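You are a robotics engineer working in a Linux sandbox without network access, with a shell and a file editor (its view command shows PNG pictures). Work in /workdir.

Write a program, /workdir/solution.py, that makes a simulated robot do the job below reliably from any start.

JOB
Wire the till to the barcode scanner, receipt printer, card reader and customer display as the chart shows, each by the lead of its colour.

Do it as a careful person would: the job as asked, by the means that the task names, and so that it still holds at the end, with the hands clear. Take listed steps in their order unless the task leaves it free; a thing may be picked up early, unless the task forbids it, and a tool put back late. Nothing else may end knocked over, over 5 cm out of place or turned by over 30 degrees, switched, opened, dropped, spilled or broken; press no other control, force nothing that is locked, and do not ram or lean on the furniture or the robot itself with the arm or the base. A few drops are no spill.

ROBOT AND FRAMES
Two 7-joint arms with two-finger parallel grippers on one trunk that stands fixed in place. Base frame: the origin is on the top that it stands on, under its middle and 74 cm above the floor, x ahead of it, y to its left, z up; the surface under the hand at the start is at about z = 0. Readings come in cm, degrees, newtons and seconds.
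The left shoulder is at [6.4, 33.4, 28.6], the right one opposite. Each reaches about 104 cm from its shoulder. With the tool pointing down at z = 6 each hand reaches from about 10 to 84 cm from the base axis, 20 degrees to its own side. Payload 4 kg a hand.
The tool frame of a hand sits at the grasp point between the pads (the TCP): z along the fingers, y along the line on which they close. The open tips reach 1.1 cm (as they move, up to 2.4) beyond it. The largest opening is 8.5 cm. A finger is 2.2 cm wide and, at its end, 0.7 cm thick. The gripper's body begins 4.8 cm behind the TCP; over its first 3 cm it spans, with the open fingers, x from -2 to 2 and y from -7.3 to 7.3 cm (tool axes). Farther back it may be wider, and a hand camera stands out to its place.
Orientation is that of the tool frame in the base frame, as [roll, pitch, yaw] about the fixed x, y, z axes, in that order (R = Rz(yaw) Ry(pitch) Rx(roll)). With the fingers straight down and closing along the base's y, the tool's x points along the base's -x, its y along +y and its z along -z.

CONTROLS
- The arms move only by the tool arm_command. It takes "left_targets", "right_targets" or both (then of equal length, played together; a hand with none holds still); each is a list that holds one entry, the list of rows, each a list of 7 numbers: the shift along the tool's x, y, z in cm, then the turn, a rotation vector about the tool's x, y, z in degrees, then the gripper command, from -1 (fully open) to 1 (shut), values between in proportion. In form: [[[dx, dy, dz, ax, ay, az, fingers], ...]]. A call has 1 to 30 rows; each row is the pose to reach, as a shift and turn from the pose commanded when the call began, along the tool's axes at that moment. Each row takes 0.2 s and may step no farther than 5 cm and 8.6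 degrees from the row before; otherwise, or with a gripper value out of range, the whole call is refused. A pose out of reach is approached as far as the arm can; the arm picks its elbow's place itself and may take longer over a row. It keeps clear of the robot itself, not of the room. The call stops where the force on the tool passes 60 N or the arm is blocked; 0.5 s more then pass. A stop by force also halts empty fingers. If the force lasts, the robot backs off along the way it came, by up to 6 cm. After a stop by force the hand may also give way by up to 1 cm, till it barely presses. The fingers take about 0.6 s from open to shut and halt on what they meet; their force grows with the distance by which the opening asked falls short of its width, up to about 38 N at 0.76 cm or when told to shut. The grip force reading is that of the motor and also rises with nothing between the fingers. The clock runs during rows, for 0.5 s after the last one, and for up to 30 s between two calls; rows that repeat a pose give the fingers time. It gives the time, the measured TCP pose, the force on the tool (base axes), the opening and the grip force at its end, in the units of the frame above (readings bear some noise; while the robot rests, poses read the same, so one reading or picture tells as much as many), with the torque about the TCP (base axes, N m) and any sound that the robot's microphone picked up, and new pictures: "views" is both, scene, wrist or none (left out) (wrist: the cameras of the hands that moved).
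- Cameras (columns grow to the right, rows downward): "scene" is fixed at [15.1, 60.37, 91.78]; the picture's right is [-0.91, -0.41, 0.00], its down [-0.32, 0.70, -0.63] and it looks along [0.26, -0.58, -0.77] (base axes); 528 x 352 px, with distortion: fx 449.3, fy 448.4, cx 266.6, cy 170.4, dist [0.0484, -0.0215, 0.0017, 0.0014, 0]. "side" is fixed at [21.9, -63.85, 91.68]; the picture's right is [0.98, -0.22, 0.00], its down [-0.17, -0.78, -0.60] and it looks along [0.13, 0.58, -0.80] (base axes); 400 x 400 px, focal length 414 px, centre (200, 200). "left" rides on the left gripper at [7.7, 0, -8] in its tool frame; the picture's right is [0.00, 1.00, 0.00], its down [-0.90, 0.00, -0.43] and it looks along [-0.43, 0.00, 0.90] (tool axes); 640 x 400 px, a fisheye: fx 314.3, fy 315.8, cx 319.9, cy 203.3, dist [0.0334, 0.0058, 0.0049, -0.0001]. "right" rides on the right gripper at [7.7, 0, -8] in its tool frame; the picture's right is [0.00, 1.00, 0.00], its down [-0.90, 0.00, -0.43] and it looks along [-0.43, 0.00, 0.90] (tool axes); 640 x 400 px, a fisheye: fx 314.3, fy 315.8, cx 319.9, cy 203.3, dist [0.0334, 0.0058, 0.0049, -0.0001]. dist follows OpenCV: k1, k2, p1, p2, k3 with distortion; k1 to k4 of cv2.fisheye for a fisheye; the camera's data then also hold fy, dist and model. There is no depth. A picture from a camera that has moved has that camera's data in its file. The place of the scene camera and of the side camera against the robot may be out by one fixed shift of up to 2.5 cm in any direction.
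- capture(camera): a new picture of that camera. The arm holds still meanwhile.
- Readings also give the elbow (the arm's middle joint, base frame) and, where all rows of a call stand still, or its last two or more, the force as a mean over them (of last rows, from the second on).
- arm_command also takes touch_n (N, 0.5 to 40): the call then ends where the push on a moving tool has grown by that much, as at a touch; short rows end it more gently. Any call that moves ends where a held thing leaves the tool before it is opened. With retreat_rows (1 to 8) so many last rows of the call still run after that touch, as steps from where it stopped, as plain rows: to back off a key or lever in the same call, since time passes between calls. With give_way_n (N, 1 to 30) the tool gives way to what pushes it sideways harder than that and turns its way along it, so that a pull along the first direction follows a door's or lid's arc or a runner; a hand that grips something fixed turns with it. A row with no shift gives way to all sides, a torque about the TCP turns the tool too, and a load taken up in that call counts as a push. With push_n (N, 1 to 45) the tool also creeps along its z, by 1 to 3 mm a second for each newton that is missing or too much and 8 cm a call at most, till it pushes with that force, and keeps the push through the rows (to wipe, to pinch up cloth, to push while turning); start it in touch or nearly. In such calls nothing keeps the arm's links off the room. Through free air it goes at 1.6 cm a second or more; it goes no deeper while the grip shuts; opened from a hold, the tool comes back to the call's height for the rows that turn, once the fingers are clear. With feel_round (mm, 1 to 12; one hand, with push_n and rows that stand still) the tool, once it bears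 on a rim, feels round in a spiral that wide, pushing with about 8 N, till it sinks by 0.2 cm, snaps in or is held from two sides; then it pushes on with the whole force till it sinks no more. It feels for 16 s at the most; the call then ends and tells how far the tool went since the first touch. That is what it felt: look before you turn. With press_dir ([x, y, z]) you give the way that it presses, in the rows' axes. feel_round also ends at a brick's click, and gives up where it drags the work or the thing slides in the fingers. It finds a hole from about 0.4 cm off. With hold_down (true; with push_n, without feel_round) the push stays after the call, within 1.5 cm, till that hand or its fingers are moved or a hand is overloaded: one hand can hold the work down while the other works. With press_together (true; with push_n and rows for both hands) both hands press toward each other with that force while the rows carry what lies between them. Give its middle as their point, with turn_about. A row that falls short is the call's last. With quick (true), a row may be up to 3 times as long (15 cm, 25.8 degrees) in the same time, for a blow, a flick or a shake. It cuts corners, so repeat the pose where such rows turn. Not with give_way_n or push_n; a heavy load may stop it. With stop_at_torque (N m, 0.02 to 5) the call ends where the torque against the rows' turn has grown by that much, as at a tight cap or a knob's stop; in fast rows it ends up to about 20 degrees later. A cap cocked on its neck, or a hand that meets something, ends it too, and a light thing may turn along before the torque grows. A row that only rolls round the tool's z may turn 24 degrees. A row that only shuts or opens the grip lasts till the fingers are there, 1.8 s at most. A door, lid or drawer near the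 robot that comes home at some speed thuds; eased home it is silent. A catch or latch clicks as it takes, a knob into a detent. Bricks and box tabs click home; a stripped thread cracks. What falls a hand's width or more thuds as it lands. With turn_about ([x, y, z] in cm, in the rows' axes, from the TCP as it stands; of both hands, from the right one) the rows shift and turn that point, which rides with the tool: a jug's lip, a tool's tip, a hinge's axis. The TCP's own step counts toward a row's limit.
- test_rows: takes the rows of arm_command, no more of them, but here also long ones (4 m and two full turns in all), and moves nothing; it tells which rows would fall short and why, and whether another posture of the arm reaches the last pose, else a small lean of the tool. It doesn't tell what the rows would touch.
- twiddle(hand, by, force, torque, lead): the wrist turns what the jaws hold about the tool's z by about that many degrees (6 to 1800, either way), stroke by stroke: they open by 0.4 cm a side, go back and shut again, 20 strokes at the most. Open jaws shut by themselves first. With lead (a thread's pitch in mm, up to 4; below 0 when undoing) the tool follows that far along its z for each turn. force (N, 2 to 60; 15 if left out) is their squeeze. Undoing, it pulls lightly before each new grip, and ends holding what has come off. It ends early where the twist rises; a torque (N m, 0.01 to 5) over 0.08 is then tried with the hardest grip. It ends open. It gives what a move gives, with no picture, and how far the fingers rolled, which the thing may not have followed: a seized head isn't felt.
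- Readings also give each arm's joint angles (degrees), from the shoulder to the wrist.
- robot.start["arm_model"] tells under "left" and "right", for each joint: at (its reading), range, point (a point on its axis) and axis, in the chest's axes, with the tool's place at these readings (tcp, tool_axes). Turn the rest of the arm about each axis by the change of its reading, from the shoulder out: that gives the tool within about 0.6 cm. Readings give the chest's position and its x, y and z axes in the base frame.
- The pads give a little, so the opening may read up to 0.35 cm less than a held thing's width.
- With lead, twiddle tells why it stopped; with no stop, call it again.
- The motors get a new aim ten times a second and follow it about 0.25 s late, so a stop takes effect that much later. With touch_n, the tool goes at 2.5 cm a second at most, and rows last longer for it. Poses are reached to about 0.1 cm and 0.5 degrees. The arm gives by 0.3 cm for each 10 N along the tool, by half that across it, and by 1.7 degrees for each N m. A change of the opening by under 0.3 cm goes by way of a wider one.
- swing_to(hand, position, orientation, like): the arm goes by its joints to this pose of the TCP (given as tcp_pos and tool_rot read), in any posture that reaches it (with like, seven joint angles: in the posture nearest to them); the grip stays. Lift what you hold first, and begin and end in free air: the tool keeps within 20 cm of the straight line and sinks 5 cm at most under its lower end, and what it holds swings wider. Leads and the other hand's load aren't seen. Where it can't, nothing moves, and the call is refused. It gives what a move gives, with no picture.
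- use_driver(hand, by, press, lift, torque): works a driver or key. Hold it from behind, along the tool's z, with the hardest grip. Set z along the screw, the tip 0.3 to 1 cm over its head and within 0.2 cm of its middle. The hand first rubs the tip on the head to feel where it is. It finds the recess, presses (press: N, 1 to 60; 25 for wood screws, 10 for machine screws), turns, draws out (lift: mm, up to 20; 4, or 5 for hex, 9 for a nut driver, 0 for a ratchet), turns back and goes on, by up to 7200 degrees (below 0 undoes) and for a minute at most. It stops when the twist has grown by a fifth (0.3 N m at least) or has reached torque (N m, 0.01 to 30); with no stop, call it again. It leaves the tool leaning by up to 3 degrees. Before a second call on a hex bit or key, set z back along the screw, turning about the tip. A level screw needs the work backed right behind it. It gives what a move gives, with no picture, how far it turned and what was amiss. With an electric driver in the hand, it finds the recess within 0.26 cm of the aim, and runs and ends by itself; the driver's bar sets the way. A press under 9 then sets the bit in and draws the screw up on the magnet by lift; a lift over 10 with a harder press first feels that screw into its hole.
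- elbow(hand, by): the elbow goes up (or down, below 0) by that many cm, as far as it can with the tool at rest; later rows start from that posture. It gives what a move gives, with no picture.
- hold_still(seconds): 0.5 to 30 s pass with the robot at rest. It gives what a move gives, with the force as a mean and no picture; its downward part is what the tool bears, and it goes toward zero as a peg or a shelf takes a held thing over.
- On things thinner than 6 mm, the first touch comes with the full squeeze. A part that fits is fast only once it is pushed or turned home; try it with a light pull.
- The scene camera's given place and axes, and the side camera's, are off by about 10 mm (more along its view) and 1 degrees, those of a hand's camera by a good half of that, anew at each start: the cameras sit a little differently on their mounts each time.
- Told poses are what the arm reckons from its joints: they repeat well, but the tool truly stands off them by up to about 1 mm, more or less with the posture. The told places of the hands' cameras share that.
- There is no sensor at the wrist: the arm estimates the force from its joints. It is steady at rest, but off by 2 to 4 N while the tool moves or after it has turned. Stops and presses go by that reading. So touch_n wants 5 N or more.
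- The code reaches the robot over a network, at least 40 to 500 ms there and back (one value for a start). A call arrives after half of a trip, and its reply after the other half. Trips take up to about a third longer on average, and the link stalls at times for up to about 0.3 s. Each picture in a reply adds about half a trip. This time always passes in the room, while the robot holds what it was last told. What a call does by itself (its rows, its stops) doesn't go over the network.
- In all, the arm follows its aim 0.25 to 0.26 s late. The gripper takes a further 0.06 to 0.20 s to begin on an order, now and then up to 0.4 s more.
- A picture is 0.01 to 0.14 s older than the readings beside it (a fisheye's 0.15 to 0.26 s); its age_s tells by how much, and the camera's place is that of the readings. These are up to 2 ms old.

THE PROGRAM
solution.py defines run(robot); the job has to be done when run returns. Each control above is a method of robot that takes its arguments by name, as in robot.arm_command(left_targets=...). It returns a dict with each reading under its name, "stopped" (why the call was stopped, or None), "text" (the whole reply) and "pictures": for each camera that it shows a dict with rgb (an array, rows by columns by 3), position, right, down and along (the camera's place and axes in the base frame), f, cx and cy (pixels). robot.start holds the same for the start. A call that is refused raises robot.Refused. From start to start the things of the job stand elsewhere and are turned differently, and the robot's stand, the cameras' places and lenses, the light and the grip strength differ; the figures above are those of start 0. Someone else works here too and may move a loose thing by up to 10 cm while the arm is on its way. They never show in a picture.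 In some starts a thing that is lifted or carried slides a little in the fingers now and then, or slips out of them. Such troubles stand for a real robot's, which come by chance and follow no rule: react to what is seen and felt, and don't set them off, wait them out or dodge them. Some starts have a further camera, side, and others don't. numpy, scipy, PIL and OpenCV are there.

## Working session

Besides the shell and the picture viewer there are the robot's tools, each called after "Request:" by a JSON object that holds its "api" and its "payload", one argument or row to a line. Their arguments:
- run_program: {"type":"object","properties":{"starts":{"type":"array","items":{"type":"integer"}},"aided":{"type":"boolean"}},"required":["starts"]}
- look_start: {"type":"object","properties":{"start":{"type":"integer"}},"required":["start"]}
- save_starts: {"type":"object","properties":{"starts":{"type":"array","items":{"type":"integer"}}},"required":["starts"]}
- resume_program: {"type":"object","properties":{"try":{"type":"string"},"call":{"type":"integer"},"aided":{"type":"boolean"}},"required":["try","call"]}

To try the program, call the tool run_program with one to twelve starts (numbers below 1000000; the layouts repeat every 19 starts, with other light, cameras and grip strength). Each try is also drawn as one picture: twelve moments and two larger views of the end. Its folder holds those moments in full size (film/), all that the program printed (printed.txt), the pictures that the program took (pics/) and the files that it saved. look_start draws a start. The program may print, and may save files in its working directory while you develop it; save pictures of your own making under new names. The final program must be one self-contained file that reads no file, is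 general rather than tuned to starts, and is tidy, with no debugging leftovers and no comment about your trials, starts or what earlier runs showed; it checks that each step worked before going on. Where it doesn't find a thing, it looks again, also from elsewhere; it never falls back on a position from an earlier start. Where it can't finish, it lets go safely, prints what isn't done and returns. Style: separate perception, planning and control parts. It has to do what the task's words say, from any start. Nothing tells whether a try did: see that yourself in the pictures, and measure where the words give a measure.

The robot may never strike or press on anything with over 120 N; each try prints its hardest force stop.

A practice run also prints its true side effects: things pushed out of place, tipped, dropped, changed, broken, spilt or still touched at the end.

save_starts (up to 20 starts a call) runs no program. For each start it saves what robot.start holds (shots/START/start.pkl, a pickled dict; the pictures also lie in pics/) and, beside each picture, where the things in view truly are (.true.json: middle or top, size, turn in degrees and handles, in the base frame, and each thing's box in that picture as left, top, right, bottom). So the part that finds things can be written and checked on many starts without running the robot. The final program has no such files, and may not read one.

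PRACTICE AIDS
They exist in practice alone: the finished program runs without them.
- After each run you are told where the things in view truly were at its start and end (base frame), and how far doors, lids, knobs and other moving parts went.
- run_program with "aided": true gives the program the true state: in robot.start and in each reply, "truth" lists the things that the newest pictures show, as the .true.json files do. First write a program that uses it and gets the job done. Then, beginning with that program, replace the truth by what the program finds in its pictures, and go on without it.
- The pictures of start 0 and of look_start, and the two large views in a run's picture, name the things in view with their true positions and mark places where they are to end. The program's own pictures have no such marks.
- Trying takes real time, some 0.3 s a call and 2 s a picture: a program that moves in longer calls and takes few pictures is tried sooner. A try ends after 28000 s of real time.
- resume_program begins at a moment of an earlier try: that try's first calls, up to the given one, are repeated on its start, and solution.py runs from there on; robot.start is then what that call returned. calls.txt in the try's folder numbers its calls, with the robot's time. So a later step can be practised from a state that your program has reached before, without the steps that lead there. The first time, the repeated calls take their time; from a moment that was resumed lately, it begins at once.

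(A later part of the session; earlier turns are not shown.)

View /tmp/a.png

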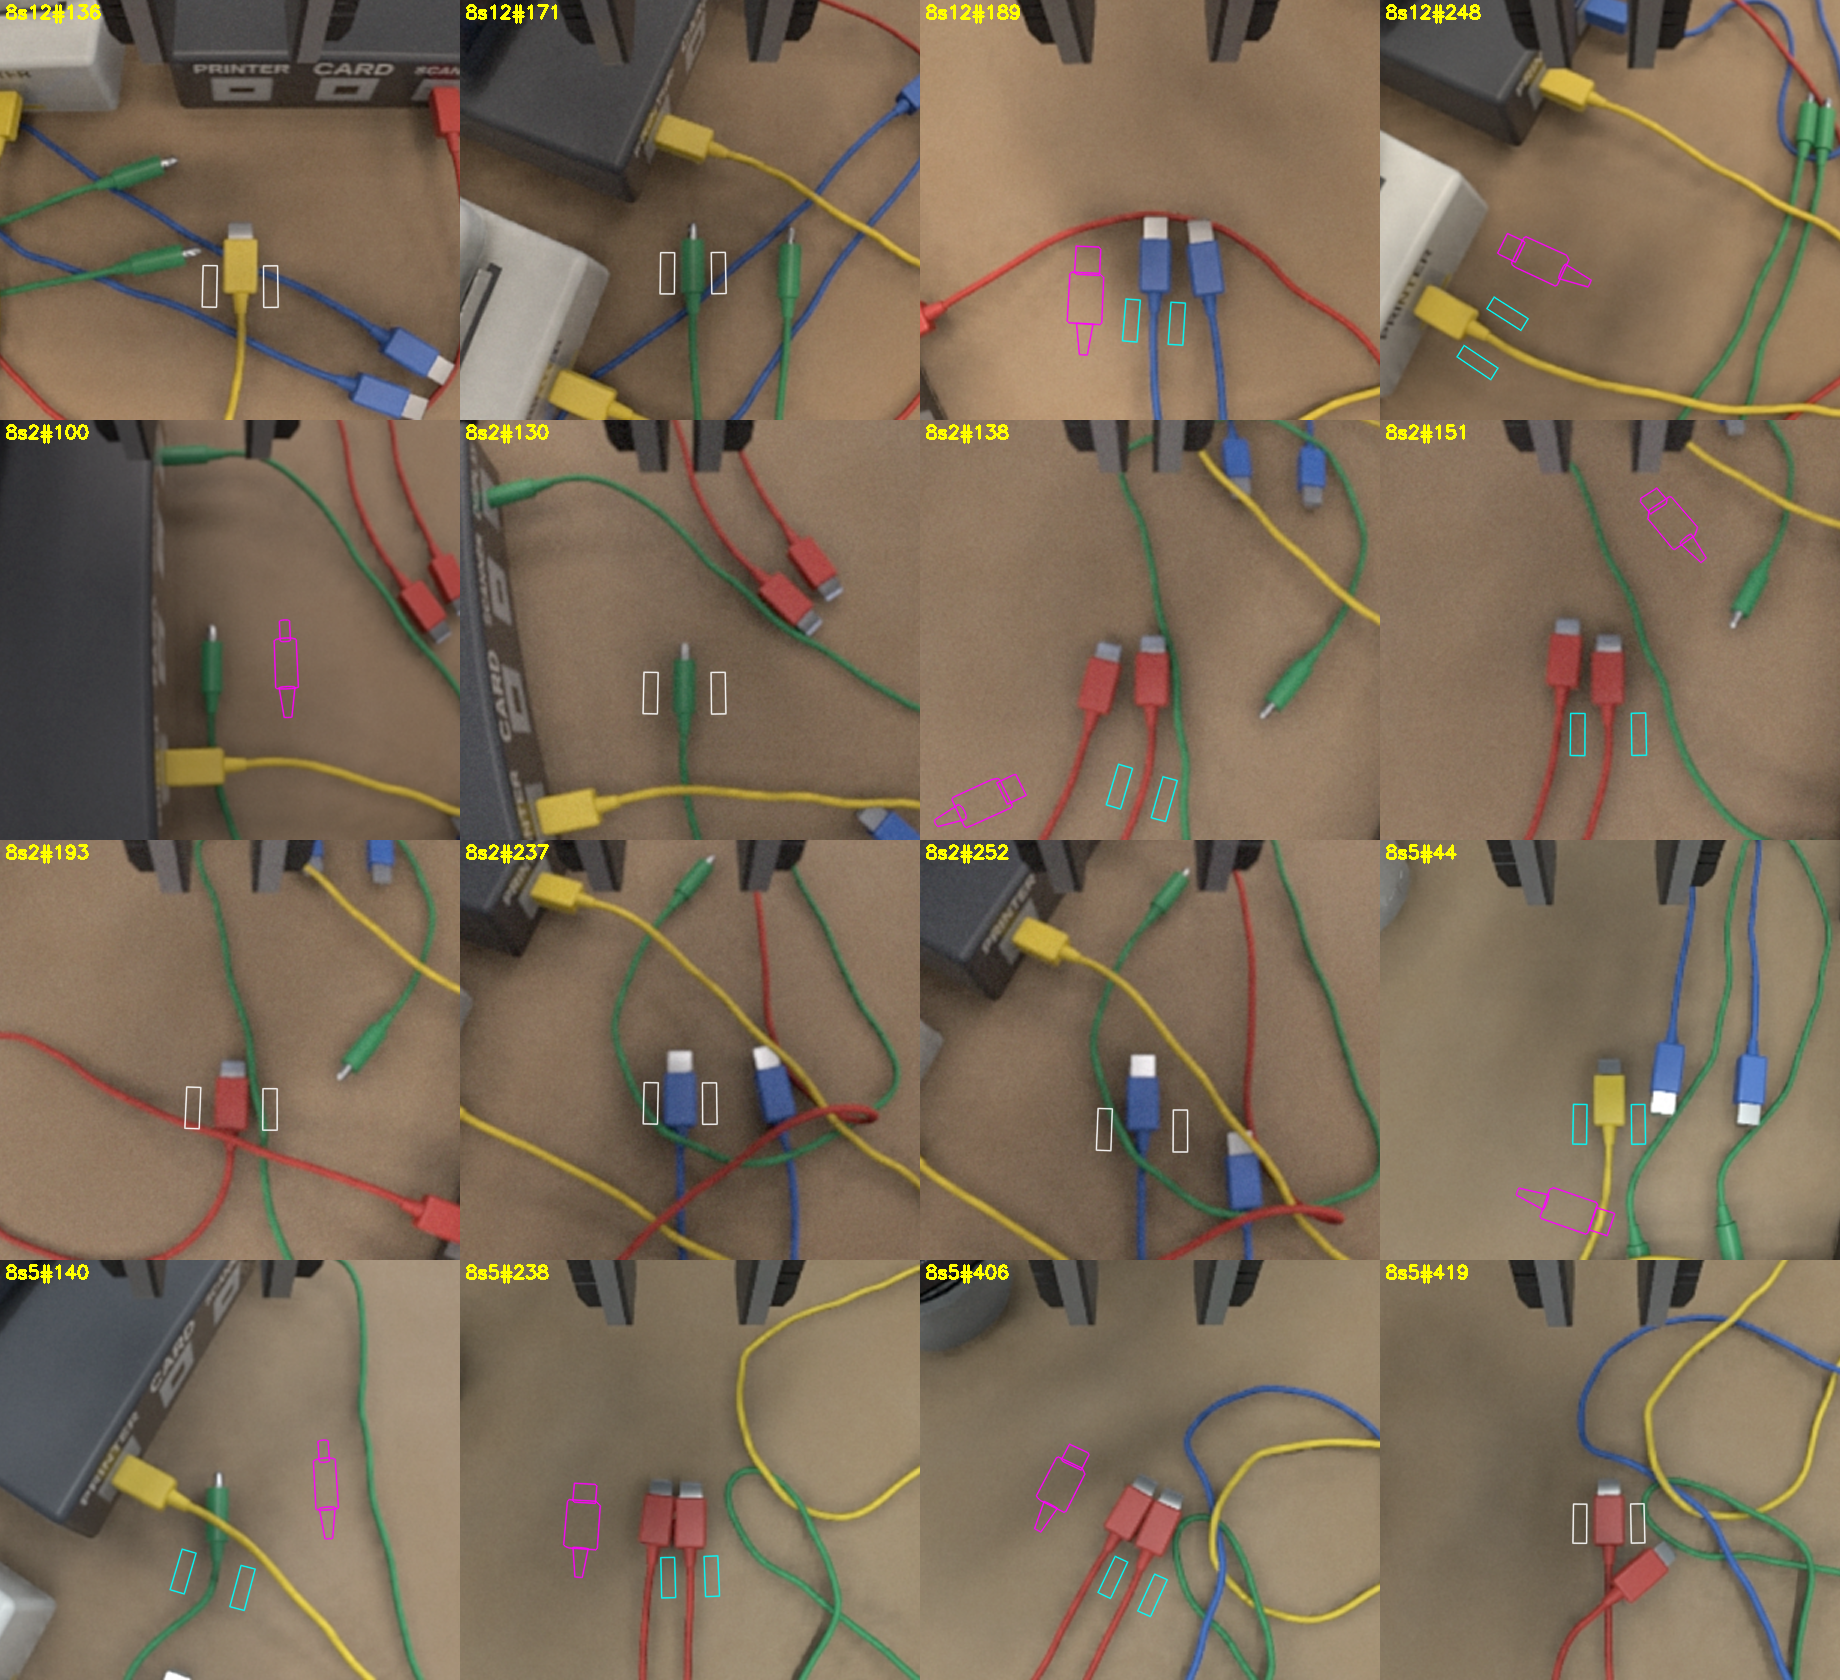

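Request:
{"api": "run_program", "payload": {
  "starts": [19,20,21,22,23,24,25,26,27,28,29,30],
  "aided": true
}}

```text
start 19: the program ran to its end; ended at 557 s after 243 calls; force stops 0; side effects: none; picture: runs/009_start19/film.png
truly, at the start (base frame, cm): red lead middle [18.8, -37.7, 0.3]; red plug middle [24.9, -22.0, 0.6], turned -13.0 degrees; red plug middle [20.3, -20.9, 0.6], turned -13.0 degrees; yellow lead middle [37.0, -30.5, 0.3]; yellow plug middle [36.2, -13.3, 0.6], turned 31.0 degrees; yellow plug middle [32.1, -15.8, 0.6], turned 31.0 degrees; blue lead middle [21.3, 19.3, 0.3]; blue plug middle [27.4, 3.4, 0.7], turned -167.0 degrees; blue plug middle [22.7, 2.4, 0.7], turned -167.0 degrees; green lead middle [32.0, 12.2, 0.3]; green plug middle [37.2, -3.9, 0.6], turned -170.0 degrees; green plug middle [32.5, -4.7, 0.6], turned -170.0 degrees; receipt printer middle [49.5, 12.5, 4.7], turned -90.0 degrees; customer display middle [47.0, -43.8, 7.3], turned -89.0 degrees; card reader middle [47.0, -31.4, 4.0], turned -93.0 degrees; till middle [49.5, -10.0, 9.7], turned -90.0 degrees
truly, at the end (base frame, cm): red lead middle [27.9, 5.8, 1.2]; red plug middle [41.6, -13.0, 2.8], turned -90.0 degrees; red plug middle [40.5, 26.2, 2.8], turned -84.0 degrees; yellow lead middle [25.5, 7.6, 1.0]; yellow plug middle [41.5, -1.4, 2.8], turned -90.0 degrees; yellow plug middle [41.7, 12.5, 2.8], turned -90.0 degrees; blue lead middle [28.2, -12.1, 1.2]; blue plug middle [41.8, -7.2, 2.8], turned -90.0 degrees; blue plug middle [40.4, -31.0, 2.8], turned -93.0 degrees; green lead middle [27.2, -30.8, 0.8]; green plug middle [40.5, -43.9, 2.8], turned -89.0 degrees; green plug middle [41.6, -18.8, 2.8], turned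 -90.0 degrees; receipt printer middle [49.6, 12.5, 4.7], turned -90.0 degrees; barcode scanner middle [48.4, 27.0, 6.6], turned -85.0 degrees; till middle [49.5, -10.0, 9.7], turned -90.0 degrees; customer display middle [48.4, -43.8, 7.3], turned -89.0 degrees
] 1.73
#129   line up [ 0.01 -0.04 -0.    0.    0.   -0.  ]
      #132 arm_command snap None
#132   push {'push_n': 20.0} [-0.1  -0.    0.03  0.7   1.4  -0.21] [-19.6, 6.9, 7.4] snap
#136   check ('red', 'till') 0.02
#136 ('red', 'device') [ 26.8 -25.    0.6] 37 0.93 None
#138   shift 0.64 [ 27.3 -24.7   2.8] [ 23.6 -19.9   2.8] left 0.94
#142   grip [0.6 0.  0. ] 3.3 1.94 width 1.73
#147 ('red', 'device') [ 23.1 -20.3   0.6] 38 0.72 ('left', 3.5)
#152   lie [-0.03  0.    0.06  0.6  -1.66  0.09] 0.95 0.95 [ 0.01  0.    0.    0.    0.   -0.03]
#155   grip [-0.3  0.   0. ] 3.3 0.0 width 1.68
#160   sight True [40.14 26.17  2.8 ] 5.3 [40.13 26.17  2.8 ] 5.3
#163   slip [-0.12 -1.5 ] 1.68
#163   line up [-0.    0.01 -0.    0.    0.    0.  ]
      #166 arm_command snap None
#166   push {'push_n': 20.0} [ 1.59 -0.    0.04  0.1   0.1   0.14] [-5.6, -1.0, -0.1] snap
#170   check ('red', 'device') -0.06
#170 ('blue', 'till') [27.1  1.2  0.7] -86 0.8 ('right', 6.3)
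#177   shift 0.1 [27.3  0.3  2.5] [30.   5.7  2.5] right 0.85
#181   grip [1.2 0.  0. ] 3.2 0.05 width 1.63
#186 ('blue', 'till') [29.9  6.9  0.7] -86 0.72 ('right', 2.9)
#191   lie [-0.05  0.01  0.12  2.02  0.64  0.42] 0.96 0.96 [ 0.04 -0.01  0.    0.    0.   -0.47]
#194   grip [-1.3 -0.   0. ] 2.35 0.26 width 1.61
#198   sight True [42.93 -7.    2.81] -0.1 [42.88 -7.06  2.8 ] -0.1
#201   slip [-0.12 -2.51] 1.61
#201   line up [ 0.  -0.1 -0.   0.   0.  -0. ]
      #204 arm_command snap None
#204   push {'push_n': 20.0} [-0.21  0.02  0.   -0.    1.2   0.3 ] [-19.3, 0.2, 3.4] snap
#208   check ('blue', 'till') -0.06
#208 ('blue', 'device') [22.9  2.7  0.7] -67 0.96 ('right', 6.8)
#212   lie [-0.05 -0.    0.12  0.26  0.98  0.09] 0.96 0.96 [ 0.03 -0.02  0.    0.    0.   -0.29]
#215   grip [-1.3  0.  -0. ] 2.35 0.17 width 1.61
#220   sight True [ 40.42 -30.97   2.8 ] -3.5 [ 40.41 -30.97   2.81] -3.6
#223   slip [-0.14 -1.45] 1.61
#223   line up [ 0.  0. -0.  0.  0. -0.]
      #226 arm_command snap None
#226   push {'push_n': 20.0} [ 0.98 -0.02 -0.06 -0.1   0.6   0.36] [-6.9, 1.2, -0.6] snap
#230   check ('blue', 'device') -0.2
#233   check ('blue', 'device') -0.21
#233   check ('green', 'device') -0.1
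#236   check ('yellow', 'till') 0.03
#236   check ('green', 'till') -0.06
#236   check ('blue', 'till') -0.11
#238   check ('red', 'till') -0.01
#243   check ('yellow', 'device') 0.1
#243   check ('red', 'device') -0.02
#243 All four leads are plugged in at both ends.
wall 887 cpu 66 sim 557.3 calls 244 pics 55

start 20: the program ran to its end; ended at 662 s after 271 calls; force stops 0; side effects: none; picture: runs/009_start20/film.png
truly, at the start (base frame, cm): red lead middle [23.4, -23.7, 0.4]; red plug middle [29.3, -8.0, 0.6], turned -13.0 degrees; red plug middle [24.6, -7.0, 0.6], turned -12.0 degrees; yellow lead middle [27.0, -11.1, 0.3]; yellow plug middle [38.2, 1.4, 0.6], turned -33.0 degrees; yellow plug middle [34.2, 4.1, 0.6], turned -33.0 degrees; blue lead middle [26.9, 24.2, 0.3]; blue plug middle [24.0, 7.5, 0.7], turned 164.0 degrees; blue plug middle [19.4, 8.9, 0.7], turned 164.0 degrees; green lead middle [31.0, 35.2, 0.4]; green plug middle [35.0, 18.6, 0.6], turned -175.0 degrees; green plug middle [30.0, 18.7, 0.6], turned -172.0 degrees; till middle [49.5, 10.0, 9.7], turned -90.0 degrees; barcode scanner middle [46.7, 47.1, 6.6], turned -87.0 degrees; card reader middle [49.5, -11.0, 4.0], turned -90.0 degrees; receipt printer middle [49.5, 32.5, 4.7], turned -90.0 degrees
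truly, at the end (base frame, cm): red lead middle [29.0, 23.0, 1.4]; red plug middle [41.6, 7.1, 2.8], turned -90.0 degrees; red plug middle [39.8, 46.7, 2.8], turned -87.0 degrees; yellow lead middle [28.0, 19.2, 1.0]; yellow plug middle [41.6, 18.7, 2.8], turned -90.0 degrees; yellow plug middle [41.7, 32.5, 2.8], turned -90.0 degrees; blue lead middle [26.1, 0.7, 1.2]; blue plug middle [41.8, 12.9, 2.8], turned -90.0 degrees; blue plug middle [41.8, -11.0, 2.8], turned -90.0 degrees; green lead middle [28.7, -5.3, 1.1]; green plug middle [41.6, 1.3, 2.8], turned -90.0 degrees; green plug middle [41.6, -24.4, 2.8], turned -91.0 degrees; receipt printer middle [49.6, 32.5, 4.7], turned -90.0 degrees; barcode scanner middle [47.7, 47.1, 6.6], turned -87.0 degrees; till middle [49.6, 10.0, 9.7], turned -90.0 degrees; wiring chart middle [70.0, 34.3, 13.3], turned -93.0 degrees
.96 ('right', 2.2)
#154   stale [(array([26.5,  3.4,  0.7]), -75, 0.96)]
#154 ('blue', 'till') [26.5  3.4  0.7] -75 0.96 ('right', 2.1)
#158   lie [ 0.02  0.   -0.03  0.4   6.77  0.01] 0.95 0.95 [-0.02 -0.04  0.    0.    0.    0.47]
#161   grip [-0.1  0.   0. ] 2.35 0.84 width 1.6
#165   sight True [43.   13.04  2.8 ] -0.1 [42.96 12.99  2.81] -0.1
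#168   slip [-0.   -1.26] 1.6
#168   line up [-0.03 -0.11 -0.    0.    0.   -0.  ]
      #171 arm_command snap None
#171   push {'push_n': 20.0} [-0.   -0.01  0.05 -0.61  1.3   0.6 ] [-19.2, -5.4, 6.4] snap
#175   check ('blue', 'till') -0.03
#175 ('red', 'till') [30.2  5.7  0.5] 91 0.8 ('left', 3.8)
#181   shift 0.16 [30.6  1.7  2.4] [18.7  9.   2.4] left 0.91
#185   grip [-3.9  0.1 -3. ] 2.4 0.0 width 0.28
#190 ('red', 'till') [18.6 12.9  0.6] 92 0.72 ('right', 8.0)
#198   lie [-0.06 -0.    0.13 -0.54 -3.86 -0.05] 0.94 0.94 [ 0.04 -0.04  0.    0.    0.    0.33]
#201   grip [-0.3  0.   0. ] 3.3 0.0 width 1.68
#206   sight True [42.98  7.22  2.8 ] -0.1 [42.91  7.17  2.81] -0.1
#209   slip [-0.18 -2.66] 1.72
#209   line up [ 0.05 -0.1  -0.    0.    0.   -0.  ]
      #212 arm_command snap None
#212   push {'push_n': 20.0} [-0.27  0.02  0.15 -0.4   0.9   0.3 ] [-19.7, -3.9, 6.1] snap
#216   check ('red', 'till') 0.0
#216 ('red', 'device') [18.6 -2.   0.6] 102 0.92 ('left', 9.2)
#223   lie [-0.03 -0.    0.1  -0.62  1.99 -0.08] 0.89 0.88 [ 0.01 -0.    0.    0.    0.    0.18]
#226   grip [-0.1  0.   0. ] 2.45 1.87 width 1.72
#229   SETBACK swing_to was refused: it found no way there; nothing moved
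#231   put away [29.5 16.1  0.6]
#236 ('red', 'device') [29.5 16.1  0.6] 53 0.72 ('left', 7.7)
#240   lie [-0.02  0.    0.04  0.3  -1.49  0.04] 0.95 0.95 [ 0.01  0.04  0.    0.    0.   -0.63]
#243   grip [-0.4 -0.   0. ] 3.3 0.0 width 1.72
#249   sight True [39.97 46.68  2.8 ] 3.7 [40.02 46.7   2.8 ] 3.4
#252   slip [-0.06 -1.23] 1.68
#252   line up [ 0.1   0.01 -0.    0.    0.   -0.  ]
      #255 arm_command snap None
#255   push {'push_n': 20.0} [ 0.99  0.03 -0.    0.1   0.8  -0.06] [-7.5, 0.2, 2.3] snap
#259   check ('red', 'device') 0.02
#262   check ('green', 'device') -0.01
#262   check ('blue', 'device') -0.18
#264   check ('yellow', 'till') -0.01
#264   check ('blue', 'till') -0.05
#264   check ('green', 'till') -0.08
#266   check ('red', 'till') 0.03
#270   check ('red', 'device') 0.09
#270   check ('yellow', 'device') 0.01
#270 All four leads are plugged in at both ends.
wall 1014 cpu 82 sim 661.6 calls 271 pics 59

start 21: the program ran to its end; ended at 622 s after 258 calls; force stops 0; side effects: none; picture: runs/009_start21/film.png
truly, at the start (base frame, cm): red lead middle [22.3, 12.1, 0.3]; red plug middle [34.0, 24.6, 0.6], turned -17.0 degrees; red plug middle [29.4, 26.0, 0.6], turned -17.0 degrees; yellow lead middle [20.2, -3.8, 0.3]; yellow plug middle [32.9, 7.8, 0.6], turned -23.0 degrees; yellow plug middle [28.5, 9.6, 0.6], turned -23.0 degrees; blue lead middle [52.1, 50.2, 0.3]; blue plug middle [47.5, 33.9, 0.7], turned 157.0 degrees; blue plug middle [43.1, 35.7, 0.7], turned 158.0 degrees; green lead middle [48.4, 38.0, 0.3]; green plug middle [45.5, 21.3, 0.6], turned 163.0 degrees; green plug middle [40.9, 22.9, 0.6], turned 162.0 degrees; card reader middle [34.3, -7.4, 4.0], turned -135.0 degrees; till middle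 [48.5, 9.1, 9.7], turned -136.0 degrees; customer display middle [24.7, -17.0, 7.3], turned -135.0 degrees
truly, at the end (base frame, cm): red lead middle [45.3, 34.9, 1.1]; red plug middle [40.9, 12.4, 2.8], turned -135.0 degrees; red plug middle [68.4, 37.8, 2.7], turned -135.0 degrees; yellow lead middle [45.6, 38.4, 0.9]; yellow plug middle [49.1, 20.7, 2.8], turned -135.0 degrees; yellow plug middle [59.5, 28.9, 2.8], turned -135.0 degrees; blue lead middle [25.8, 18.3, 0.9]; blue plug middle [45.1, 16.5, 2.8], turned -136.0 degrees; blue plug middle [28.9, -2.0, 2.8], turned -135.0 degrees; green lead middle [18.2, 7.9, 1.0]; green plug middle [19.2, -11.4, 2.8], turned -136.0 degrees; green plug middle [36.9, 8.2, 2.8], turned -134.0 degrees; receipt printer middle [65.1, 23.3, 4.7], turned -135.0 degrees; barcode scanner middle [73.9, 32.1, 6.6], turned -135.0 degrees; till roll middle [29.0, -43.1, 3.3], turned -110.0 degrees; till middle [48.6, 8.9, 9.7], turned -135.0 degrees
#144   sight True [45.89 15.71  2.8 ] -45.6 [45.9 15.6  2.8] -45.6
#147   slip [-0.33  2.92] 1.6
#147   line up [ 0.04  0.   -0.    0.    0.    0.  ]
      #150 arm_command snap None
#150   push {'push_n': 20.0} [-0.23  0.01  0.08  0.    1.2  -0.44] [-11.7, 9.5, 7.6] snap
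#154   check ('blue', 'till') 0.06
#154 ('blue', 'device') [42.8 35.6  0.7] -74 0.95 ('left', 4.5)
#158   lie [-0.03  0.    0.09  0.18  2.05  0.09] 0.94 0.94 [0.01 0.03 0.   0.   0.   0.08]
#161   grip [-1.3  0.  -0. ] 3.2 0.53 width 1.6
#166   sight True [29.55 -2.88  2.79] -45.3 [29.54 -2.84  2.8 ] -45.1
#169   slip [-0.13 -1.57] 1.6
#169   line up [-0.06  0.05 -0.    0.    0.    0.  ]
      #172 arm_command snap None
#172   push {'push_n': 20.0} [ 0.    0.04 -0.06  0.2   1.3  -0.24] [-14.2, 13.8, 9.4] snap
#176   check ('blue', 'device') -0.16
#176 ('red', 'till') [33.9 24.7  0.6] 72 0.93 ('left', 7.3)
#181   lie [-0.05  0.    0.14  0.67 -0.23  0.1 ] 0.95 0.95 [ 0.02 -0.01  0.    0.    0.    0.42]
#184   grip [-0.4  0.  -0. ] 3.3 0.0 width 1.68
#188   sight True [41.75 11.64  2.79] -45.6 [41.79 11.48  2.8 ] -45.6
#191   slip [-0.13 -1.02] 1.71
#191   line up [ 0.1   0.01 -0.    0.    0.    0.  ]
      #194 arm_command snap None
#194   push {'push_n': 20.0} [-0.1  -0.02  0.11  0.3   1.1   0.15] [-13.8, 15.2, 7.4] snap
#198   check ('red', 'till') -0.06
#198 ('red', 'device') [29.  26.6  0.6] 58 0.94 None
#201   shift 0.08 [27.7 23.9  2.4] [29.6 20.4  2.4] right 0.95
#208   grip [-2.9  0.  -0. ] 2.4 0.0 width 0.64
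#213 ('red', 'device') [31.1 22.9  0.6] 58 0.72 ('left', 10.2)
#222   lie [-0.06 -0.    0.14 -0.47 -1.87 -0.11] 0.95 0.95 [ 0.03 -0.02  0.    0.    0.    0.09]
#225   grip [-0.7 -0.  -0. ] 3.3 0.0 width 1.68
#230   sight True [67.54 38.24  2.8 ] -45.0 [67.54 38.25  2.8 ] -44.8
#233   slip [-0.27  2.14] 1.68
#233   line up [ 0.01  0.05 -0.    0.    0.    0.  ]
#236   push {'push_n': 20.0} [1.81 0.15 0.05 0.2  0.   0.06] [-2.6, 3.7, 1.9] 
      #237 arm_command snap None
#237   push {'push_n': 20.0} [ 2.2   0.18  0.1  -0.1   1.   -0.03] [-16.8, 11.3, 8.7] snap
#241   check ('red', 'device') 0.01
#244   check ('green', 'device') -0.09
#244   check ('blue', 'device') -0.18
#247   check ('green', 'till') -0.4
#247   check ('blue', 'till') -0.01
#247   check ('yellow', 'till') -0.04
#252   check ('red', 'till') -0.09
#258   check ('red', 'device') 0.09
#258   check ('yellow', 'device') -0.01
#258 All four leads are plugged in at both ends.
wall 917 cpu 66 sim 622.1 calls 259 pics 55

start 22: the program ran to its end; ended at 791 s after 306 calls; force stops 0; side effects: none; picture: runs/009_start22/film.png
truly, at the start (base frame, cm): red lead middle [27.3, -10.0, 0.3]; red plug middle [29.4, 6.7, 0.6], turned 1.0 degrees; red plug middle [24.6, 6.6, 0.6], turned 1.0 degrees; yellow lead middle [37.4, -18.5, 0.3]; yellow plug middle [40.5, -1.9, 0.6], turned -2.0 degrees; yellow plug middle [35.7, -1.7, 0.6], turned -2.0 degrees; blue lead middle [30.6, 48.5, 0.3]; blue plug middle [35.5, 32.2, 0.7], turned -172.0 degrees; blue plug middle [30.7, 31.5, 0.7], turned -171.0 degrees; green lead middle [39.0, 29.7, 2.9]; green plug middle [35.6, 15.3, 0.6], turned 157.0 degrees; green plug middle [31.2, 17.2, 0.6], turned 157.0 degrees; card reader middle [47.3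, -12.1, 4.0], turned -97.0 degrees; receipt printer middle [46.9, 33.2, 4.7], turned -87.0 degrees; till middle [49.5, 10.0, 9.7], turned -90.0 degrees; barcode scanner middle [49.5, 46.0, 6.6], turned -90.0 degrees
truly, at the end (base frame, cm): red lead middle [28.5, 26.3, 1.1]; red plug middle [41.6, 7.1, 2.8], turned -90.0 degrees; red plug middle [41.7, 46.0, 2.8], turned -90.0 degrees; yellow lead middle [31.4, 15.0, 1.3]; yellow plug middle [38.8, 32.3, 2.7], turned -75.0 degrees; yellow plug middle [41.5, 18.5, 2.8], turned -84.0 degrees; blue lead middle [34.4, 3.4, 2.0]; blue plug middle [41.4, -11.4, 2.8], turned -96.0 degrees; blue plug middle [41.8, 12.9, 2.8], turned -90.0 degrees; green lead middle [35.4, -1.4, 1.6]; green plug middle [41.7, 1.3, 2.8], turned -89.0 degrees; green plug middle [41.3, -24.8, 2.8], turned -98.0 degrees; barcode scanner middle [49.6, 46.0, 6.6], turned -90.0 degrees; receipt printer middle [46.9, 33.2, 4.7], turned -87.0 degrees; wiring chart middle [69.0, 50.0, 13.3], turned -89.0 degrees; customer display middle [49.2, -25.5, 7.3], turned -94.0 degrees
, 3.3] snap
#187   check ('blue', 'device') -0.1
#187 ('blue', 'till') [23.1 29.3  0.7] -169 0.94 None
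#189   SETBACK there is no way to get at the blue plug
#193 search {'blue'} [33. 10. 24.]
#193 ('blue', 'till') [23.2 29.   0.7] -169 0.95 None
#195   SETBACK there is no way to get at the blue plug
#197 search {'blue'} [33. 10. 24.]
#197 ('blue', 'till') [23.2 29.   0.7] -169 0.95 None
#199   SETBACK there is no way to get at the blue plug
#201 search {'blue'} [33. 10. 24.]
#201 ('blue', 'till') [23.2 29.1  0.7] -169 0.95 None
#203   SETBACK there is no way to get at the blue plug
#205 search {'blue'} [33. 10. 24.]
#205 ('blue', 'till') [23.2 29.   0.7] -170 0.95 None
#207   shift 1.83 [33.4 28.2  2.4] [37.  21.   2.4] left 0.96
      #216 arm_command None stopped in row 9 (left hand): the force on the tool changed by as much as was asked; the commanded pose now lies on the row's line, as far along as the tool got
#216   SETBACK the left fingers came down on something
#217 ('blue', 'till') [23.3 29.1  0.7] -171 0.96 None
#223   shift 0.26 [31.9 28.2  2.4] [32.4 24.3  2.4] left 0.95
#230   grip [ -8.6   1.8 -30. ] 2.4 0.0 width 0.23
#234 ('blue', 'till') [28.7 32.2  0.7] 127 0.72 None
#237   shift 0.2 [30.6 26.5  2.4] [30.1 22.5  2.4] left 0.97
#241   grip [-5.9  0.  -3. ] 2.4 0.0 width 0.23
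#245 ('blue', 'till') [30.6 28.4  0.7] 86 0.72 None
#248   shift 0.08 [29.9 25.2  2.4] [31.4 21.5  2.4] right 0.95
#257   grip [-3.4 -0.   0. ] 2.4 0.07 width 0.29
#262 ('blue', 'till') [29.9 24.5  0.7] 116 0.72 ('left', 8.2)
#270   stale [(array([31.3, 25.2,  0.7]), 66, 0.97)]
#270 ('blue', 'till') [31.3 25.2  0.7] 66 0.97 ('left', 4.5)
#274   lie [-0.05  0.01  0.12  0.82  3.9   0.21] 0.96 0.96 [ 0.   -0.01  0.    0.    0.   -0.01]
#277   grip [-1. -0. -0.] 3.2 0.07 width 1.61
#281   sight True [42.79 12.88  2.8 ] -0.1 [42.86 12.79  2.8 ] -0.1
#284   slip [-0.11 -0.61] 1.61
#284   line up [ 0.05  0.   -0.    0.    0.   -0.  ]
      #287 arm_command snap None
#287   push {'push_n': 20.0} [-0.12  0.05  0.08  0.71  1.1  -0.55] [-19.1, -3.4, 6.3] snap
#291   check ('blue', 'till') -0.06
#294   check ('blue', 'device') -0.03
#294   check ('green', 'device') 0.0
#299   check ('green', 'till') -0.08
#299   check ('blue', 'till') -0.01
#299   check ('yellow', 'till') 0.13
#301   check ('red', 'till') -0.04
#304   check ('yellow', 'device') 0.19
#306   check ('red', 'device') -0.08
#306 All four leads are plugged in at both ends.
wall 1121 cpu 112 sim 790.8 calls 307 pics 66

start 23: the program ran to its end; ended at 645 s after 271 calls; force stops 0; side effects: none; picture: runs/009_start23/film.png
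truly, at the start (base frame, cm): red lead middle [28.3, -47.2, 0.3]; red plug middle [30.7, -30.6, 0.6], turned 0.0 degrees; red plug middle [25.9, -30.6, 0.6], turned 0.0 degrees; yellow lead middle [34.7, -36.9, 0.3]; yellow plug middle [36.7, -20.7, 0.6], turned -8.0 degrees; yellow plug middle [31.9, -20.0, 0.6], turned -8.0 degrees; blue lead middle [30.1, 4.2, 0.3]; blue plug middle [24.5, -11.8, 0.7], turned 153.0 degrees; blue plug middle [20.2, -9.6, 0.7], turned 154.0 degrees; green lead middle [25.3, 6.7, 0.4]; green plug middle [38.7, -4.9, 0.6], turned -132.0 degrees; green plug middle [33.9, -6.6, 0.6], turned -133.0 degrees; receipt printer middle [49.5, 12.5, 4.7], turned -90.0 degrees; till middle [49.5, -10.0, 9.7], turned -90.0 degrees; customer display middle [49.6, -43.0, 7.3], turned -90.0 degrees; card reader middle [45.7, -30.8, 4.0], turned -88.0 degrees
truly, at the end (base frame, cm): red lead middle [28.2, -46.6, 0.3]; red plug middle [30.5, -30.3, 0.6], turned -1.0 degrees; red plug middle [26.6, -29.7, 0.6], turned -5.0 degrees; yellow lead middle [31.3, -4.2, 1.5]; yellow plug middle [41.6, -1.3, 2.8], turned -89.0 degrees; yellow plug middle [41.5, 12.4, 2.8], turned -89.0 degrees; blue lead middle [28.9, -17.0, 1.4]; blue plug middle [41.7, -31.1, 2.8], turned -88.0 degrees; blue plug middle [41.8, -7.2, 2.8], turned -90.0 degrees; green lead middle [31.1, -25.4, 1.1]; green plug middle [41.6, -42.8, 2.8], turned -92.0 degrees; green plug middle [41.6, -18.8, 2.8], turned -89.0 degrees; card reader middle [49.4, -30.8, 4.0], turned -88.0 degrees; till middle [49.6, -10.0, 9.7], turned -90.0 degrees; customer display middle [49.5, -43.0, 7.3], turned -90.0 degrees; barcode scanner middle [49.5, 26.0, 6.6], turned -90.0 degrees
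) [ 25.5 -11.3   0.7] -116 0.95 ('right', 10.2)
#220   lie [-0.02  0.    0.05  0.37  1.27  0.04] 0.97 0.97 [ 0.01 -0.01  0.    0.    0.   -0.04]
#223   grip [-1.3 -0.   0. ] 2.35 1.1 width 1.61
#228   sight True [ 39.13 -31.05   2.8 ] 2.3 [ 39.14 -31.07   2.8 ] 1.9
#231   slip [-0.08  1.53] 1.61
#231   line up [-0.02 -0.   -0.    0.    0.   -0.  ]
#234   push {'push_n': 20.0} [ 1.69 -0.12 -0.02 -0.5   0.2  -0.17] [-2.1, -1.6, 0.0] 
      #235 arm_command snap None
#235   push {'push_n': 20.0} [ 3.81 -0.1  -0.01 -0.6   1.1   0.03] [-18.6, -0.1, 7.3] snap
#239   check ('blue', 'device') -0.06
#239 ('red', 'till') [ 26.6 -29.7   0.6] 85 0.94 None
#241   SETBACK there is no way to get at the red plug
#241 ('red', 'device') [ 30.5 -30.4   0.6] 88 0.94 None
#243   SETBACK there is no way to get at the red plug
#243 ('red', 'till') [ 26.6 -29.8   0.6] 85 0.95 None
#245   SETBACK there is no way to get at the red plug
#245 ('red', 'device') [ 30.5 -30.4   0.6] 88 0.94 None
#247   SETBACK there is no way to get at the red plug
#247 ('red', 'till') [ 26.5 -29.8   0.6] 85 0.95 None
#249   SETBACK there is no way to get at the red plug
#249 ('red', 'device') [ 30.6 -30.4   0.6] 88 0.94 None
#251   SETBACK there is no way to get at the red plug
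#251 ('red', 'till') [ 26.5 -29.8   0.6] 85 0.95 None
#253   SETBACK there is no way to get at the red plug
#253 ('red', 'device') [ 30.5 -30.4   0.6] 88 0.94 None
#255   SETBACK there is no way to get at the red plug
#255 ('red', 'till') [ 26.5 -29.8   0.6] 85 0.95 None
#257   SETBACK there is no way to get at the red plug
#257 ('red', 'device') [ 30.5 -30.4   0.6] 88 0.94 None
#259   SETBACK there is no way to get at the red plug
#259 ('red', 'till') [ 26.5 -29.8   0.6] 85 0.95 None
#261   SETBACK there is no way to get at the red plug
#261 ('red', 'device') [ 30.5 -30.4   0.6] 88 0.94 None
#263   SETBACK there is no way to get at the red plug
#263 ('red', 'till') [ 26.6 -29.8   0.6] 85 0.95 None
#265   SETBACK there is no way to get at the red plug
#265 ('red', 'device') [ 30.5 -30.4   0.6] 88 0.94 None
#267   SETBACK there is no way to get at the red plug
#267 ('red', 'till') [ 26.5 -29.8   0.6] 85 0.95 None
#269   SETBACK there is no way to get at the red plug
#269 ('red', 'device') [ 30.5 -30.4   0.6] 88 0.94 None
#271   SETBACK there is no way to get at the red plug
#271 Not done: the red lead isn't seen to be home in the till; the red lead isn't seen to be home in the device
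wall 1006 cpu 141 sim 644.5 calls 272 pics 64

start 24: the program ran to its end; ended at 832 s after 353 calls; force stops 0; side effects: none; picture: runs/009_start24/film.png
truly, at the start (base frame, cm): red lead middle [30.0, -11.6, 0.3]; red plug middle [24.9, 4.4, 0.6], turned 26.0 degrees; red plug middle [20.5, 2.3, 0.6], turned 26.0 degrees; yellow lead middle [37.5, -12.4, 0.4]; yellow plug middle [37.1, 4.7, 0.6], turned 31.0 degrees; yellow plug middle [33.0, 2.3, 0.6], turned 31.0 degrees; blue lead middle [30.8, 44.9, 0.3]; blue plug middle [35.6, 28.6, 0.7], turned -172.0 degrees; blue plug middle [30.8, 27.9, 0.7], turned -172.0 degrees; green lead middle [34.9, 34.2, 0.3]; green plug middle [36.9, 19.5, 0.6], turned -152.0 degrees; green plug middle [32.7, 17.2, 0.6], turned -152.0 degrees; barcode scanner middle [46.5, 45.2, 6.6], turned -92.0 degrees; card reader middle [46.6, -12.0, 4.0], turned -96.0 degrees; receipt printer middle [49.5, 32.5, 4.7], turned -90.0 degrees; till middle [49.5, 10.0, 9.7], turned -90.0 degrees
truly, at the end (base frame, cm): red lead middle [27.4, 25.5, 1.3]; red plug middle [41.6, 7.1, 2.9], turned -90.0 degrees; red plug middle [39.8, 45.4, 2.8], turned -92.0 degrees; yellow lead middle [27.1, 19.6, 1.4]; yellow plug middle [41.6, 18.6, 2.7], turned -87.0 degrees; yellow plug middle [41.5, 32.4, 2.8], turned -88.0 degrees; blue lead middle [25.8, 1.9, 1.0]; blue plug middle [41.8, 12.9, 2.8], turned -91.0 degrees; blue plug middle [41.5, -11.6, 2.8], turned -95.0 degrees; green lead middle [33.2, -2.6, 1.5]; green plug middle [41.6, -24.1, 2.8], turned -91.0 degrees; green plug middle [41.7, 1.3, 2.8], turned -90.0 degrees; receipt printer middle [49.5, 32.5, 4.7], turned -90.0 degrees; barcode scanner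 middle [47.7, 45.1, 6.6], turned -92.0 degrees; till middle [49.6, 10.0, 9.7], turned -90.0 degrees; wiring chart middle [71.5, 37.4, 13.3], turned -90.0 degrees
'blue', 'device') [29.7 21.8  0.7] -30 0.72 ('right', 3.8)
#233   lie [-0.05 -0.01  0.11 -0.66  0.57 -0.13] 0.93 0.93 [0.02 0.04 0.   0.   0.   0.28]
#236   grip [-0.4  0.   0. ] 3.2 0.0 width 1.59
#240   sight True [ 40.02 -11.35   2.79] -5.5 [ 40.05 -11.36   2.79] -5.6
#243   slip [-0.1   0.01] 1.59
#243   line up [0.05 0.04 0.   0.   0.   0.  ]
#246   push {'push_n': 20.0} [ 1.53  0.02  0.06 -0.2   0.6  -0.03] [-5.6, 1.1, 2.4] 
      #247 arm_command snap None
#247   push {'push_n': 20.0} [ 2.48 -0.07  0.07 -0.7   0.9   0.17] [-17.6, 0.6, 4.8] snap
#251   check ('blue', 'device') -0.2
#251 ('red', 'till') [25.5  6.7  0.6] 107 0.93 ('right', 7.6)
#256   shift 0.16 [26.8  2.8  2.4] [23.7 13.4  2.4] right 0.94
#260   grip [-3.9 -0.   0. ] 1.6 0.07 width 0.3
#265 ('red', 'till') [22.6 17.2  0.6] 106 0.72 ('right', 3.6)
#270   lie [-0.05  0.    0.12  0.17  1.2   0.01] 0.95 0.95 [0.02 0.03 0.   0.   0.   0.01]
#273   grip [-0.3  0.  -0. ] 3.3 0.0 width 1.66
#277   sight True [42.9   7.08  2.79] 0.1 [42.97  7.06  2.8 ] 0.1
#280   slip [-0.09 -5.03] 1.7
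#280   line up [ 0.09  0.02 -0.    0.    0.    0.  ]
      #283 arm_command snap None
#283   push {'push_n': 20.0} [-0.25  0.03  0.09 -0.1   1.4   0.33] [-19.8, -3.9, 6.3] snap
#287   check ('red', 'till') -0.08
#287 ('red', 'device') [23.1  7.5  0.6] 79 0.94 ('left', 13.6)
#299   lie [ 0.02  0.   -0.07 -0.02 -2.06 -0.03] 0.95 0.94 [-0.02  0.    0.    0.    0.   -0.4 ]
#302   grip [-1.  0.  0.] 3.3 0.02 width 1.7
#305   SETBACK swing_to was refused: it found no way there; nothing moved
#307   put away [32.1 20.3  0.6]
#312 ('red', 'device') [32.1 20.3  0.6] 38 0.72 ('left', 9.0)
#318   lie [ 0.01  0.   -0.03  0.22 -1.47  0.03] 0.95 0.95 [-0.01 -0.03  0.    0.    0.   -0.6 ]
#321   grip [-0.3 -0.  -0. ] 3.3 0.0 width 1.66
#326   sight True [39.88 45.48  2.79] -2.0 [39.89 45.48  2.8 ] -1.9
#329   slip [-0.03 -0.75] 1.7
#329   line up [-0.05 -0.02 -0.    0.    0.    0.  ]
      #332 arm_command snap None
#332   push {'push_n': 20.0} [ 1.24 -0.05 -0.    0.1  -0.   -0.35] [-4.7, -1.1, 2.3] snap
#336   check ('red', 'device') -0.02
#340   check ('blue', 'device') -0.12
#340   check ('green', 'device') -0.05
#343   check ('blue', 'till') -0.02
#343   check ('yellow', 'till') 0.06
#343   check ('green', 'till') -0.12
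#345   check ('red', 'till') -0.03
#352   check ('yellow', 'device') -0.08
#352   check ('red', 'device') -0.0
#352 All four leads are plugged in at both ends.
wall 1318 cpu 105 sim 831.6 calls 353 pics 70

start 25: the program ran to its end; ended at 33 s after 8 calls; force stops 0; side effects: none; picture: runs/009_start25/film.png
truly, at the start (base frame, cm): red lead middle [16.3, 5.9, 0.3]; red plug middle [27.4, 18.5, 0.6], turned -33.0 degrees; red plug middle [23.4, 21.2, 0.6], turned -33.0 degrees; yellow lead middle [18.0, -5.0, 0.3]; yellow plug middle [30.0, 7.0, 0.6], turned -33.0 degrees; yellow plug middle [26.0, 9.6, 0.6], turned -33.0 degrees; blue lead middle [47.0, 37.3, 0.3]; blue plug middle [32.6, 27.2, 0.7], turned 116.0 degrees; blue plug middle [31.8, 32.0, 0.7], turned 130.0 degrees; green lead middle [51.7, 35.0, 0.4]; green plug middle [40.6, 22.5, 0.6], turned 133.0 degrees; green plug middle [37.6, 25.6, 0.6], turned 125.0 degrees; card reader middle [33.5, -5.0, 4.0], turned -141.0 degrees; till middle [48.5, 9.3, 9.7], turned -134.0 degrees; customer display middle [23.1, -15.5, 7.3], turned -137.0 degrees; receipt printer middle [63.1, 25.7, 4.7], turned -139.0 degrees
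truly, at the end (base frame, cm): red lead middle [16.3, 5.9, 0.3]; red plug middle [27.4, 18.5, 0.6], turned -33.0 degrees; red plug middle [23.4, 21.2, 0.6], turned -33.0 degrees; yellow lead middle [18.0, -5.0, 0.3]; yellow plug middle [30.0, 7.0, 0.6], turned -33.0 degrees; yellow plug middle [26.0, 9.6, 0.6], turned -33.0 degrees; blue lead middle [47.0, 37.3, 0.3]; blue plug middle [32.6, 27.2, 0.7], turned 116.0 degrees; blue plug middle [31.8, 32.0, 0.7], turned 130.0 degrees; green lead middle [51.7, 35.0, 0.4]; green plug middle [40.6, 22.5, 0.6], turned 133.0 degrees; green plug middle [37.6, 25.6, 0.6], turned 125.0 degrees; customer display middle [23.1, -15.5, 7.3], turned -137.0 degrees; card reader middle [33.5, -5.0, 4.0], turned -141.0 degrees; till roll middle [29.0, -43.1, 3.3], turned -110.0 degrees; till middle [48.5, 9.3, 9.7], turned -134.0 degrees
#7 Not done: swing_to was refused: it found no way there; nothing moved
wall 52 cpu 10 sim 33.0 calls 8 pics 6

start 26: the program ran to its end; ended at 992 s after 454 calls; force stops 0; side effects: none; picture: runs/009_start26/film.png
truly, at the start (base frame, cm): red lead middle [28.4, -7.4, 0.3]; red plug middle [22.2, 8.2, 0.6], turned 30.0 degrees; red plug middle [18.0, 5.8, 0.6], turned 30.0 degrees; yellow lead middle [33.8, -13.2, 0.4]; yellow plug middle [32.8, 3.5, 0.6], turned 12.0 degrees; yellow plug middle [28.5, 2.5, 0.6], turned 23.0 degrees; blue lead middle [22.2, 35.2, 0.5]; blue plug middle [24.6, 18.3, 0.7], turned -180.0 degrees; blue plug middle [19.8, 18.4, 0.7], turned -180.0 degrees; green lead middle [24.7, 27.0, 0.3]; green plug middle [34.4, 13.4, 0.6], turned -160.0 degrees; green plug middle [30.2, 10.9, 0.6], turned -152.0 degrees; card reader middle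 [46.7, -10.1, 4.0], turned -89.0 degrees; customer display middle [47.9, -25.1, 7.3], turned -90.0 degrees; till middle [49.5, 10.0, 9.7], turned -90.0 degrees; receipt printer middle [47.6, 31.4, 4.7], turned -88.0 degrees
truly, at the end (base frame, cm): red lead middle [30.2, 23.3, 1.0]; red plug middle [41.6, 7.0, 2.7], turned -89.0 degrees; red plug middle [41.7, 46.0, 2.8], turned -90.0 degrees; yellow lead middle [24.3, 23.5, 1.0]; yellow plug middle [41.6, 18.7, 2.7], turned -90.0 degrees; yellow plug middle [39.7, 31.1, 2.8], turned -88.0 degrees; blue lead middle [33.5, 10.5, 1.8]; blue plug middle [41.7, -10.2, 2.8], turned -90.0 degrees; blue plug middle [33.4, 15.1, 1.1], turned -107.0 degrees; green lead middle [31.2, -6.0, 1.2]; green plug middle [41.7, 1.2, 2.8], turned -89.0 degrees; green plug middle [41.4, -25.1, 2.8], turned -91.0 degrees; till middle [49.6, 10.0, 9.7], turned -90.0 degrees; receipt printer middle [47.7, 31.4, 4.7], turned -88.0 degrees; card reader middle [49.5, -10.1, 4.0], turned -89.0 degrees; barcode scanner middle [49.6, 46.0, 6.6], turned -90.0 degrees
ip on the blue plug is 2.12 cm wide
#355 ('blue', 'till') [34.1 13.6  0.7] -15 0.89 ('right', 0.7)
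#359   lie [-0.26  0.01  0.64  0.76 20.64  0.15] 0.87 0.92 [0.14 0.01 0.   0.   0.   0.55]
#362   grip [-1.3  0.   0. ] 3.2 0.12 width 2.12
#362   SETBACK the grip on the blue plug is 2.12 cm wide
#364 ('blue', 'till') [34.  13.5  0.7] -15 0.9 ('right', 0.7)
#366   shift 0.13 [35.7 12.8  2.8] [34.6  9.   2.8] right 0.9
#370   grip [1.8 0.  0. ] 3.2 0.22 width 2.12
#375 ('blue', 'till') [32.9  9.5  0.7] -16 0.72 ('right', 1.3)
#380   lie [-0.26  0.02  0.62  1.81 20.46  0.18] 0.86 0.91 [0.14 0.01 0.   0.   0.   0.29]
#383   grip [-0.4  0.   0. ] 3.2 0.07 width 2.12
#383   SETBACK the grip on the blue plug is 2.12 cm wide
#385 ('blue', 'till') [32.8  9.4  0.7] -22 0.89 ('right', 0.9)
#389   lie [-0.29  0.02  0.67  1.61 21.53 -0.07] 0.87 0.91 [0.17 0.01 0.   0.   0.   0.44]
#392   grip [-1.3  0.  -0. ] 3.2 0.17 width 2.12
#392   SETBACK the grip on the blue plug is 2.12 cm wide
#394 ('blue', 'till') [32.8  9.3  0.7] -23 0.9 ('right', 1.0)
#396   shift 0.16 [29.1 10.8  2.4] [31.1 14.3  2.4] right 0.9
#400   grip [-3.9  0.  -6. ] 1.6 0.12 width 0.29
#405 ('blue', 'till') [34.7 12.7  0.7] -23 0.72 ('right', 1.4)
#410   lie [-0.21 -0.02  0.45 25.77 -0.32 -0.71] 0.86 0.96 [ 0.17 -0.01  0.    0.    0.   -0.05]
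#413   grip [-0.4  0.   0. ] 3.2 0.07 width 2.09
#413   SETBACK the grip on the blue plug is 2.09 cm wide
#415 ('blue', 'till') [34.2 11.9  0.7] -17 0.91 ('right', 0.8)
#419   lie [-0.27 -0.01  0.64  0.9  20.59 -0.44] 0.87 0.92 [ 0.15 -0.01  0.    0.    0.    0.14]
#422   grip [-1.3  0.   0. ] 3.2 0.19 width 2.12
#422   SETBACK the grip on the blue plug is 2.12 cm wide
#424 ('blue', 'till') [34.2 12.   0.7] -16 0.91 ('right', 0.8)
#426   shift 0.14 [35.9 11.5  2.8] [35.  15.4  2.8] right 0.92
#430   grip [ 1.8 -0.  -0. ] 3.2 0.24 width 2.12
#435 ('blue', 'till') [33.3 15.9  0.7] -16 0.72 ('right', 1.1)
#440   lie [-0.27  0.    0.66  0.67 22.48 -0.29] 0.87 0.91 [ 0.16 -0.01  0.    0.    0.    0.38]
#443   grip [-0.4  0.   0. ] 3.2 0.02 width 2.12
#443   SETBACK the grip on the blue plug is 2.12 cm wide
#445 ('blue', 'till') [33.2 15.3  0.7] -17 0.9 ('right', 0.7)
#449   lie [-0.28 -0.    0.67  0.2  22.02 -0.17] 0.87 0.91 [0.17 0.   0.   0.   0.   0.41]
#452   grip [-1.3  0.  -0. ] 3.2 0.07 width 2.12
#452   SETBACK the grip on the blue plug is 2.12 cm wide
#454 Not done: the blue lead isn't seen to be home in the till
wall 1765 cpu 148 sim 991.8 calls 455 pics 97

start 27: the program ran to its end; ended at 1916 s after 791 calls; force stops 0; side effects: none; picture: runs/009_start27/film.png
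truly, at the start (base frame, cm): red lead middle [29.1, -15.9, 0.3]; red plug middle [25.9, 0.6, 0.6], turned 19.0 degrees; red plug middle [21.3, -0.9, 0.6], turned 19.0 degrees; yellow lead middle [36.3, -25.5, 0.4]; yellow plug middle [36.6, -8.6, 0.6], turned 13.0 degrees; yellow plug middle [31.9, -9.7, 0.6], turned 13.0 degrees; blue lead middle [17.9, 31.3, 0.3]; blue plug middle [23.9, 15.4, 0.7], turned -167.0 degrees; blue plug middle [19.2, 14.3, 0.7], turned -167.0 degrees; green lead middle [34.1, 24.1, 0.3]; green plug middle [34.1, 7.2, 0.6], turned 172.0 degrees; green plug middle [29.3, 7.9, 0.6], turned 172.0 degrees; card reader middle [46.7, -14.6, 4.0], turned -95.0 degrees; till middle [47.6, 4.8, 9.7], turned -90.0 degrees; receipt printer middle [49.5, 27.5, 4.7], turned -90.0 degrees; customer display middle [47.8, -29.8, 7.3], turned -90.0 degrees
truly, at the end (base frame, cm): red lead middle [27.6, 21.6, 2.0]; red plug middle [39.8, 1.9, 2.8], turned -90.0 degrees; red plug middle [41.7, 41.0, 2.8], turned -90.0 degrees; yellow lead middle [24.6, 22.9, 1.5]; yellow plug middle [39.8, 13.5, 2.8], turned -90.0 degrees; yellow plug middle [41.7, 27.5, 2.8], turned -90.0 degrees; blue lead middle [25.1, 23.4, 1.0]; blue plug middle [40.0, 7.7, 2.8], turned -90.0 degrees; blue plug middle [21.9, 16.6, 0.7], turned -143.0 degrees; green lead middle [26.5, -16.8, 1.2]; green plug middle [41.2, -29.7, 2.8], turned -90.0 degrees; green plug middle [39.7, -3.9, 2.7], turned -90.0 degrees; receipt printer middle [49.6, 27.5, 4.7], turned -90.0 degrees; barcode scanner middle [49.6, 41.0, 6.6], turned -90.0 degrees; till middle [47.7, 4.8, 9.7], turned -90.0 degrees
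'right', 9.0)
#502   stale []
#509 search {'blue'} [31.  5. 24.]
#513 search {'blue'} [31. 27. 24.]
#517 search {'blue'} [ 31. -17.  24.]
#517 ('blue', 'device') [21.4 17.6  0.7] 108 0.67 ('right', 6.6)
#526   stale []
#534 search {'blue'} [31.  5. 24.]
#537 search {'blue'} [31. 27. 24.]
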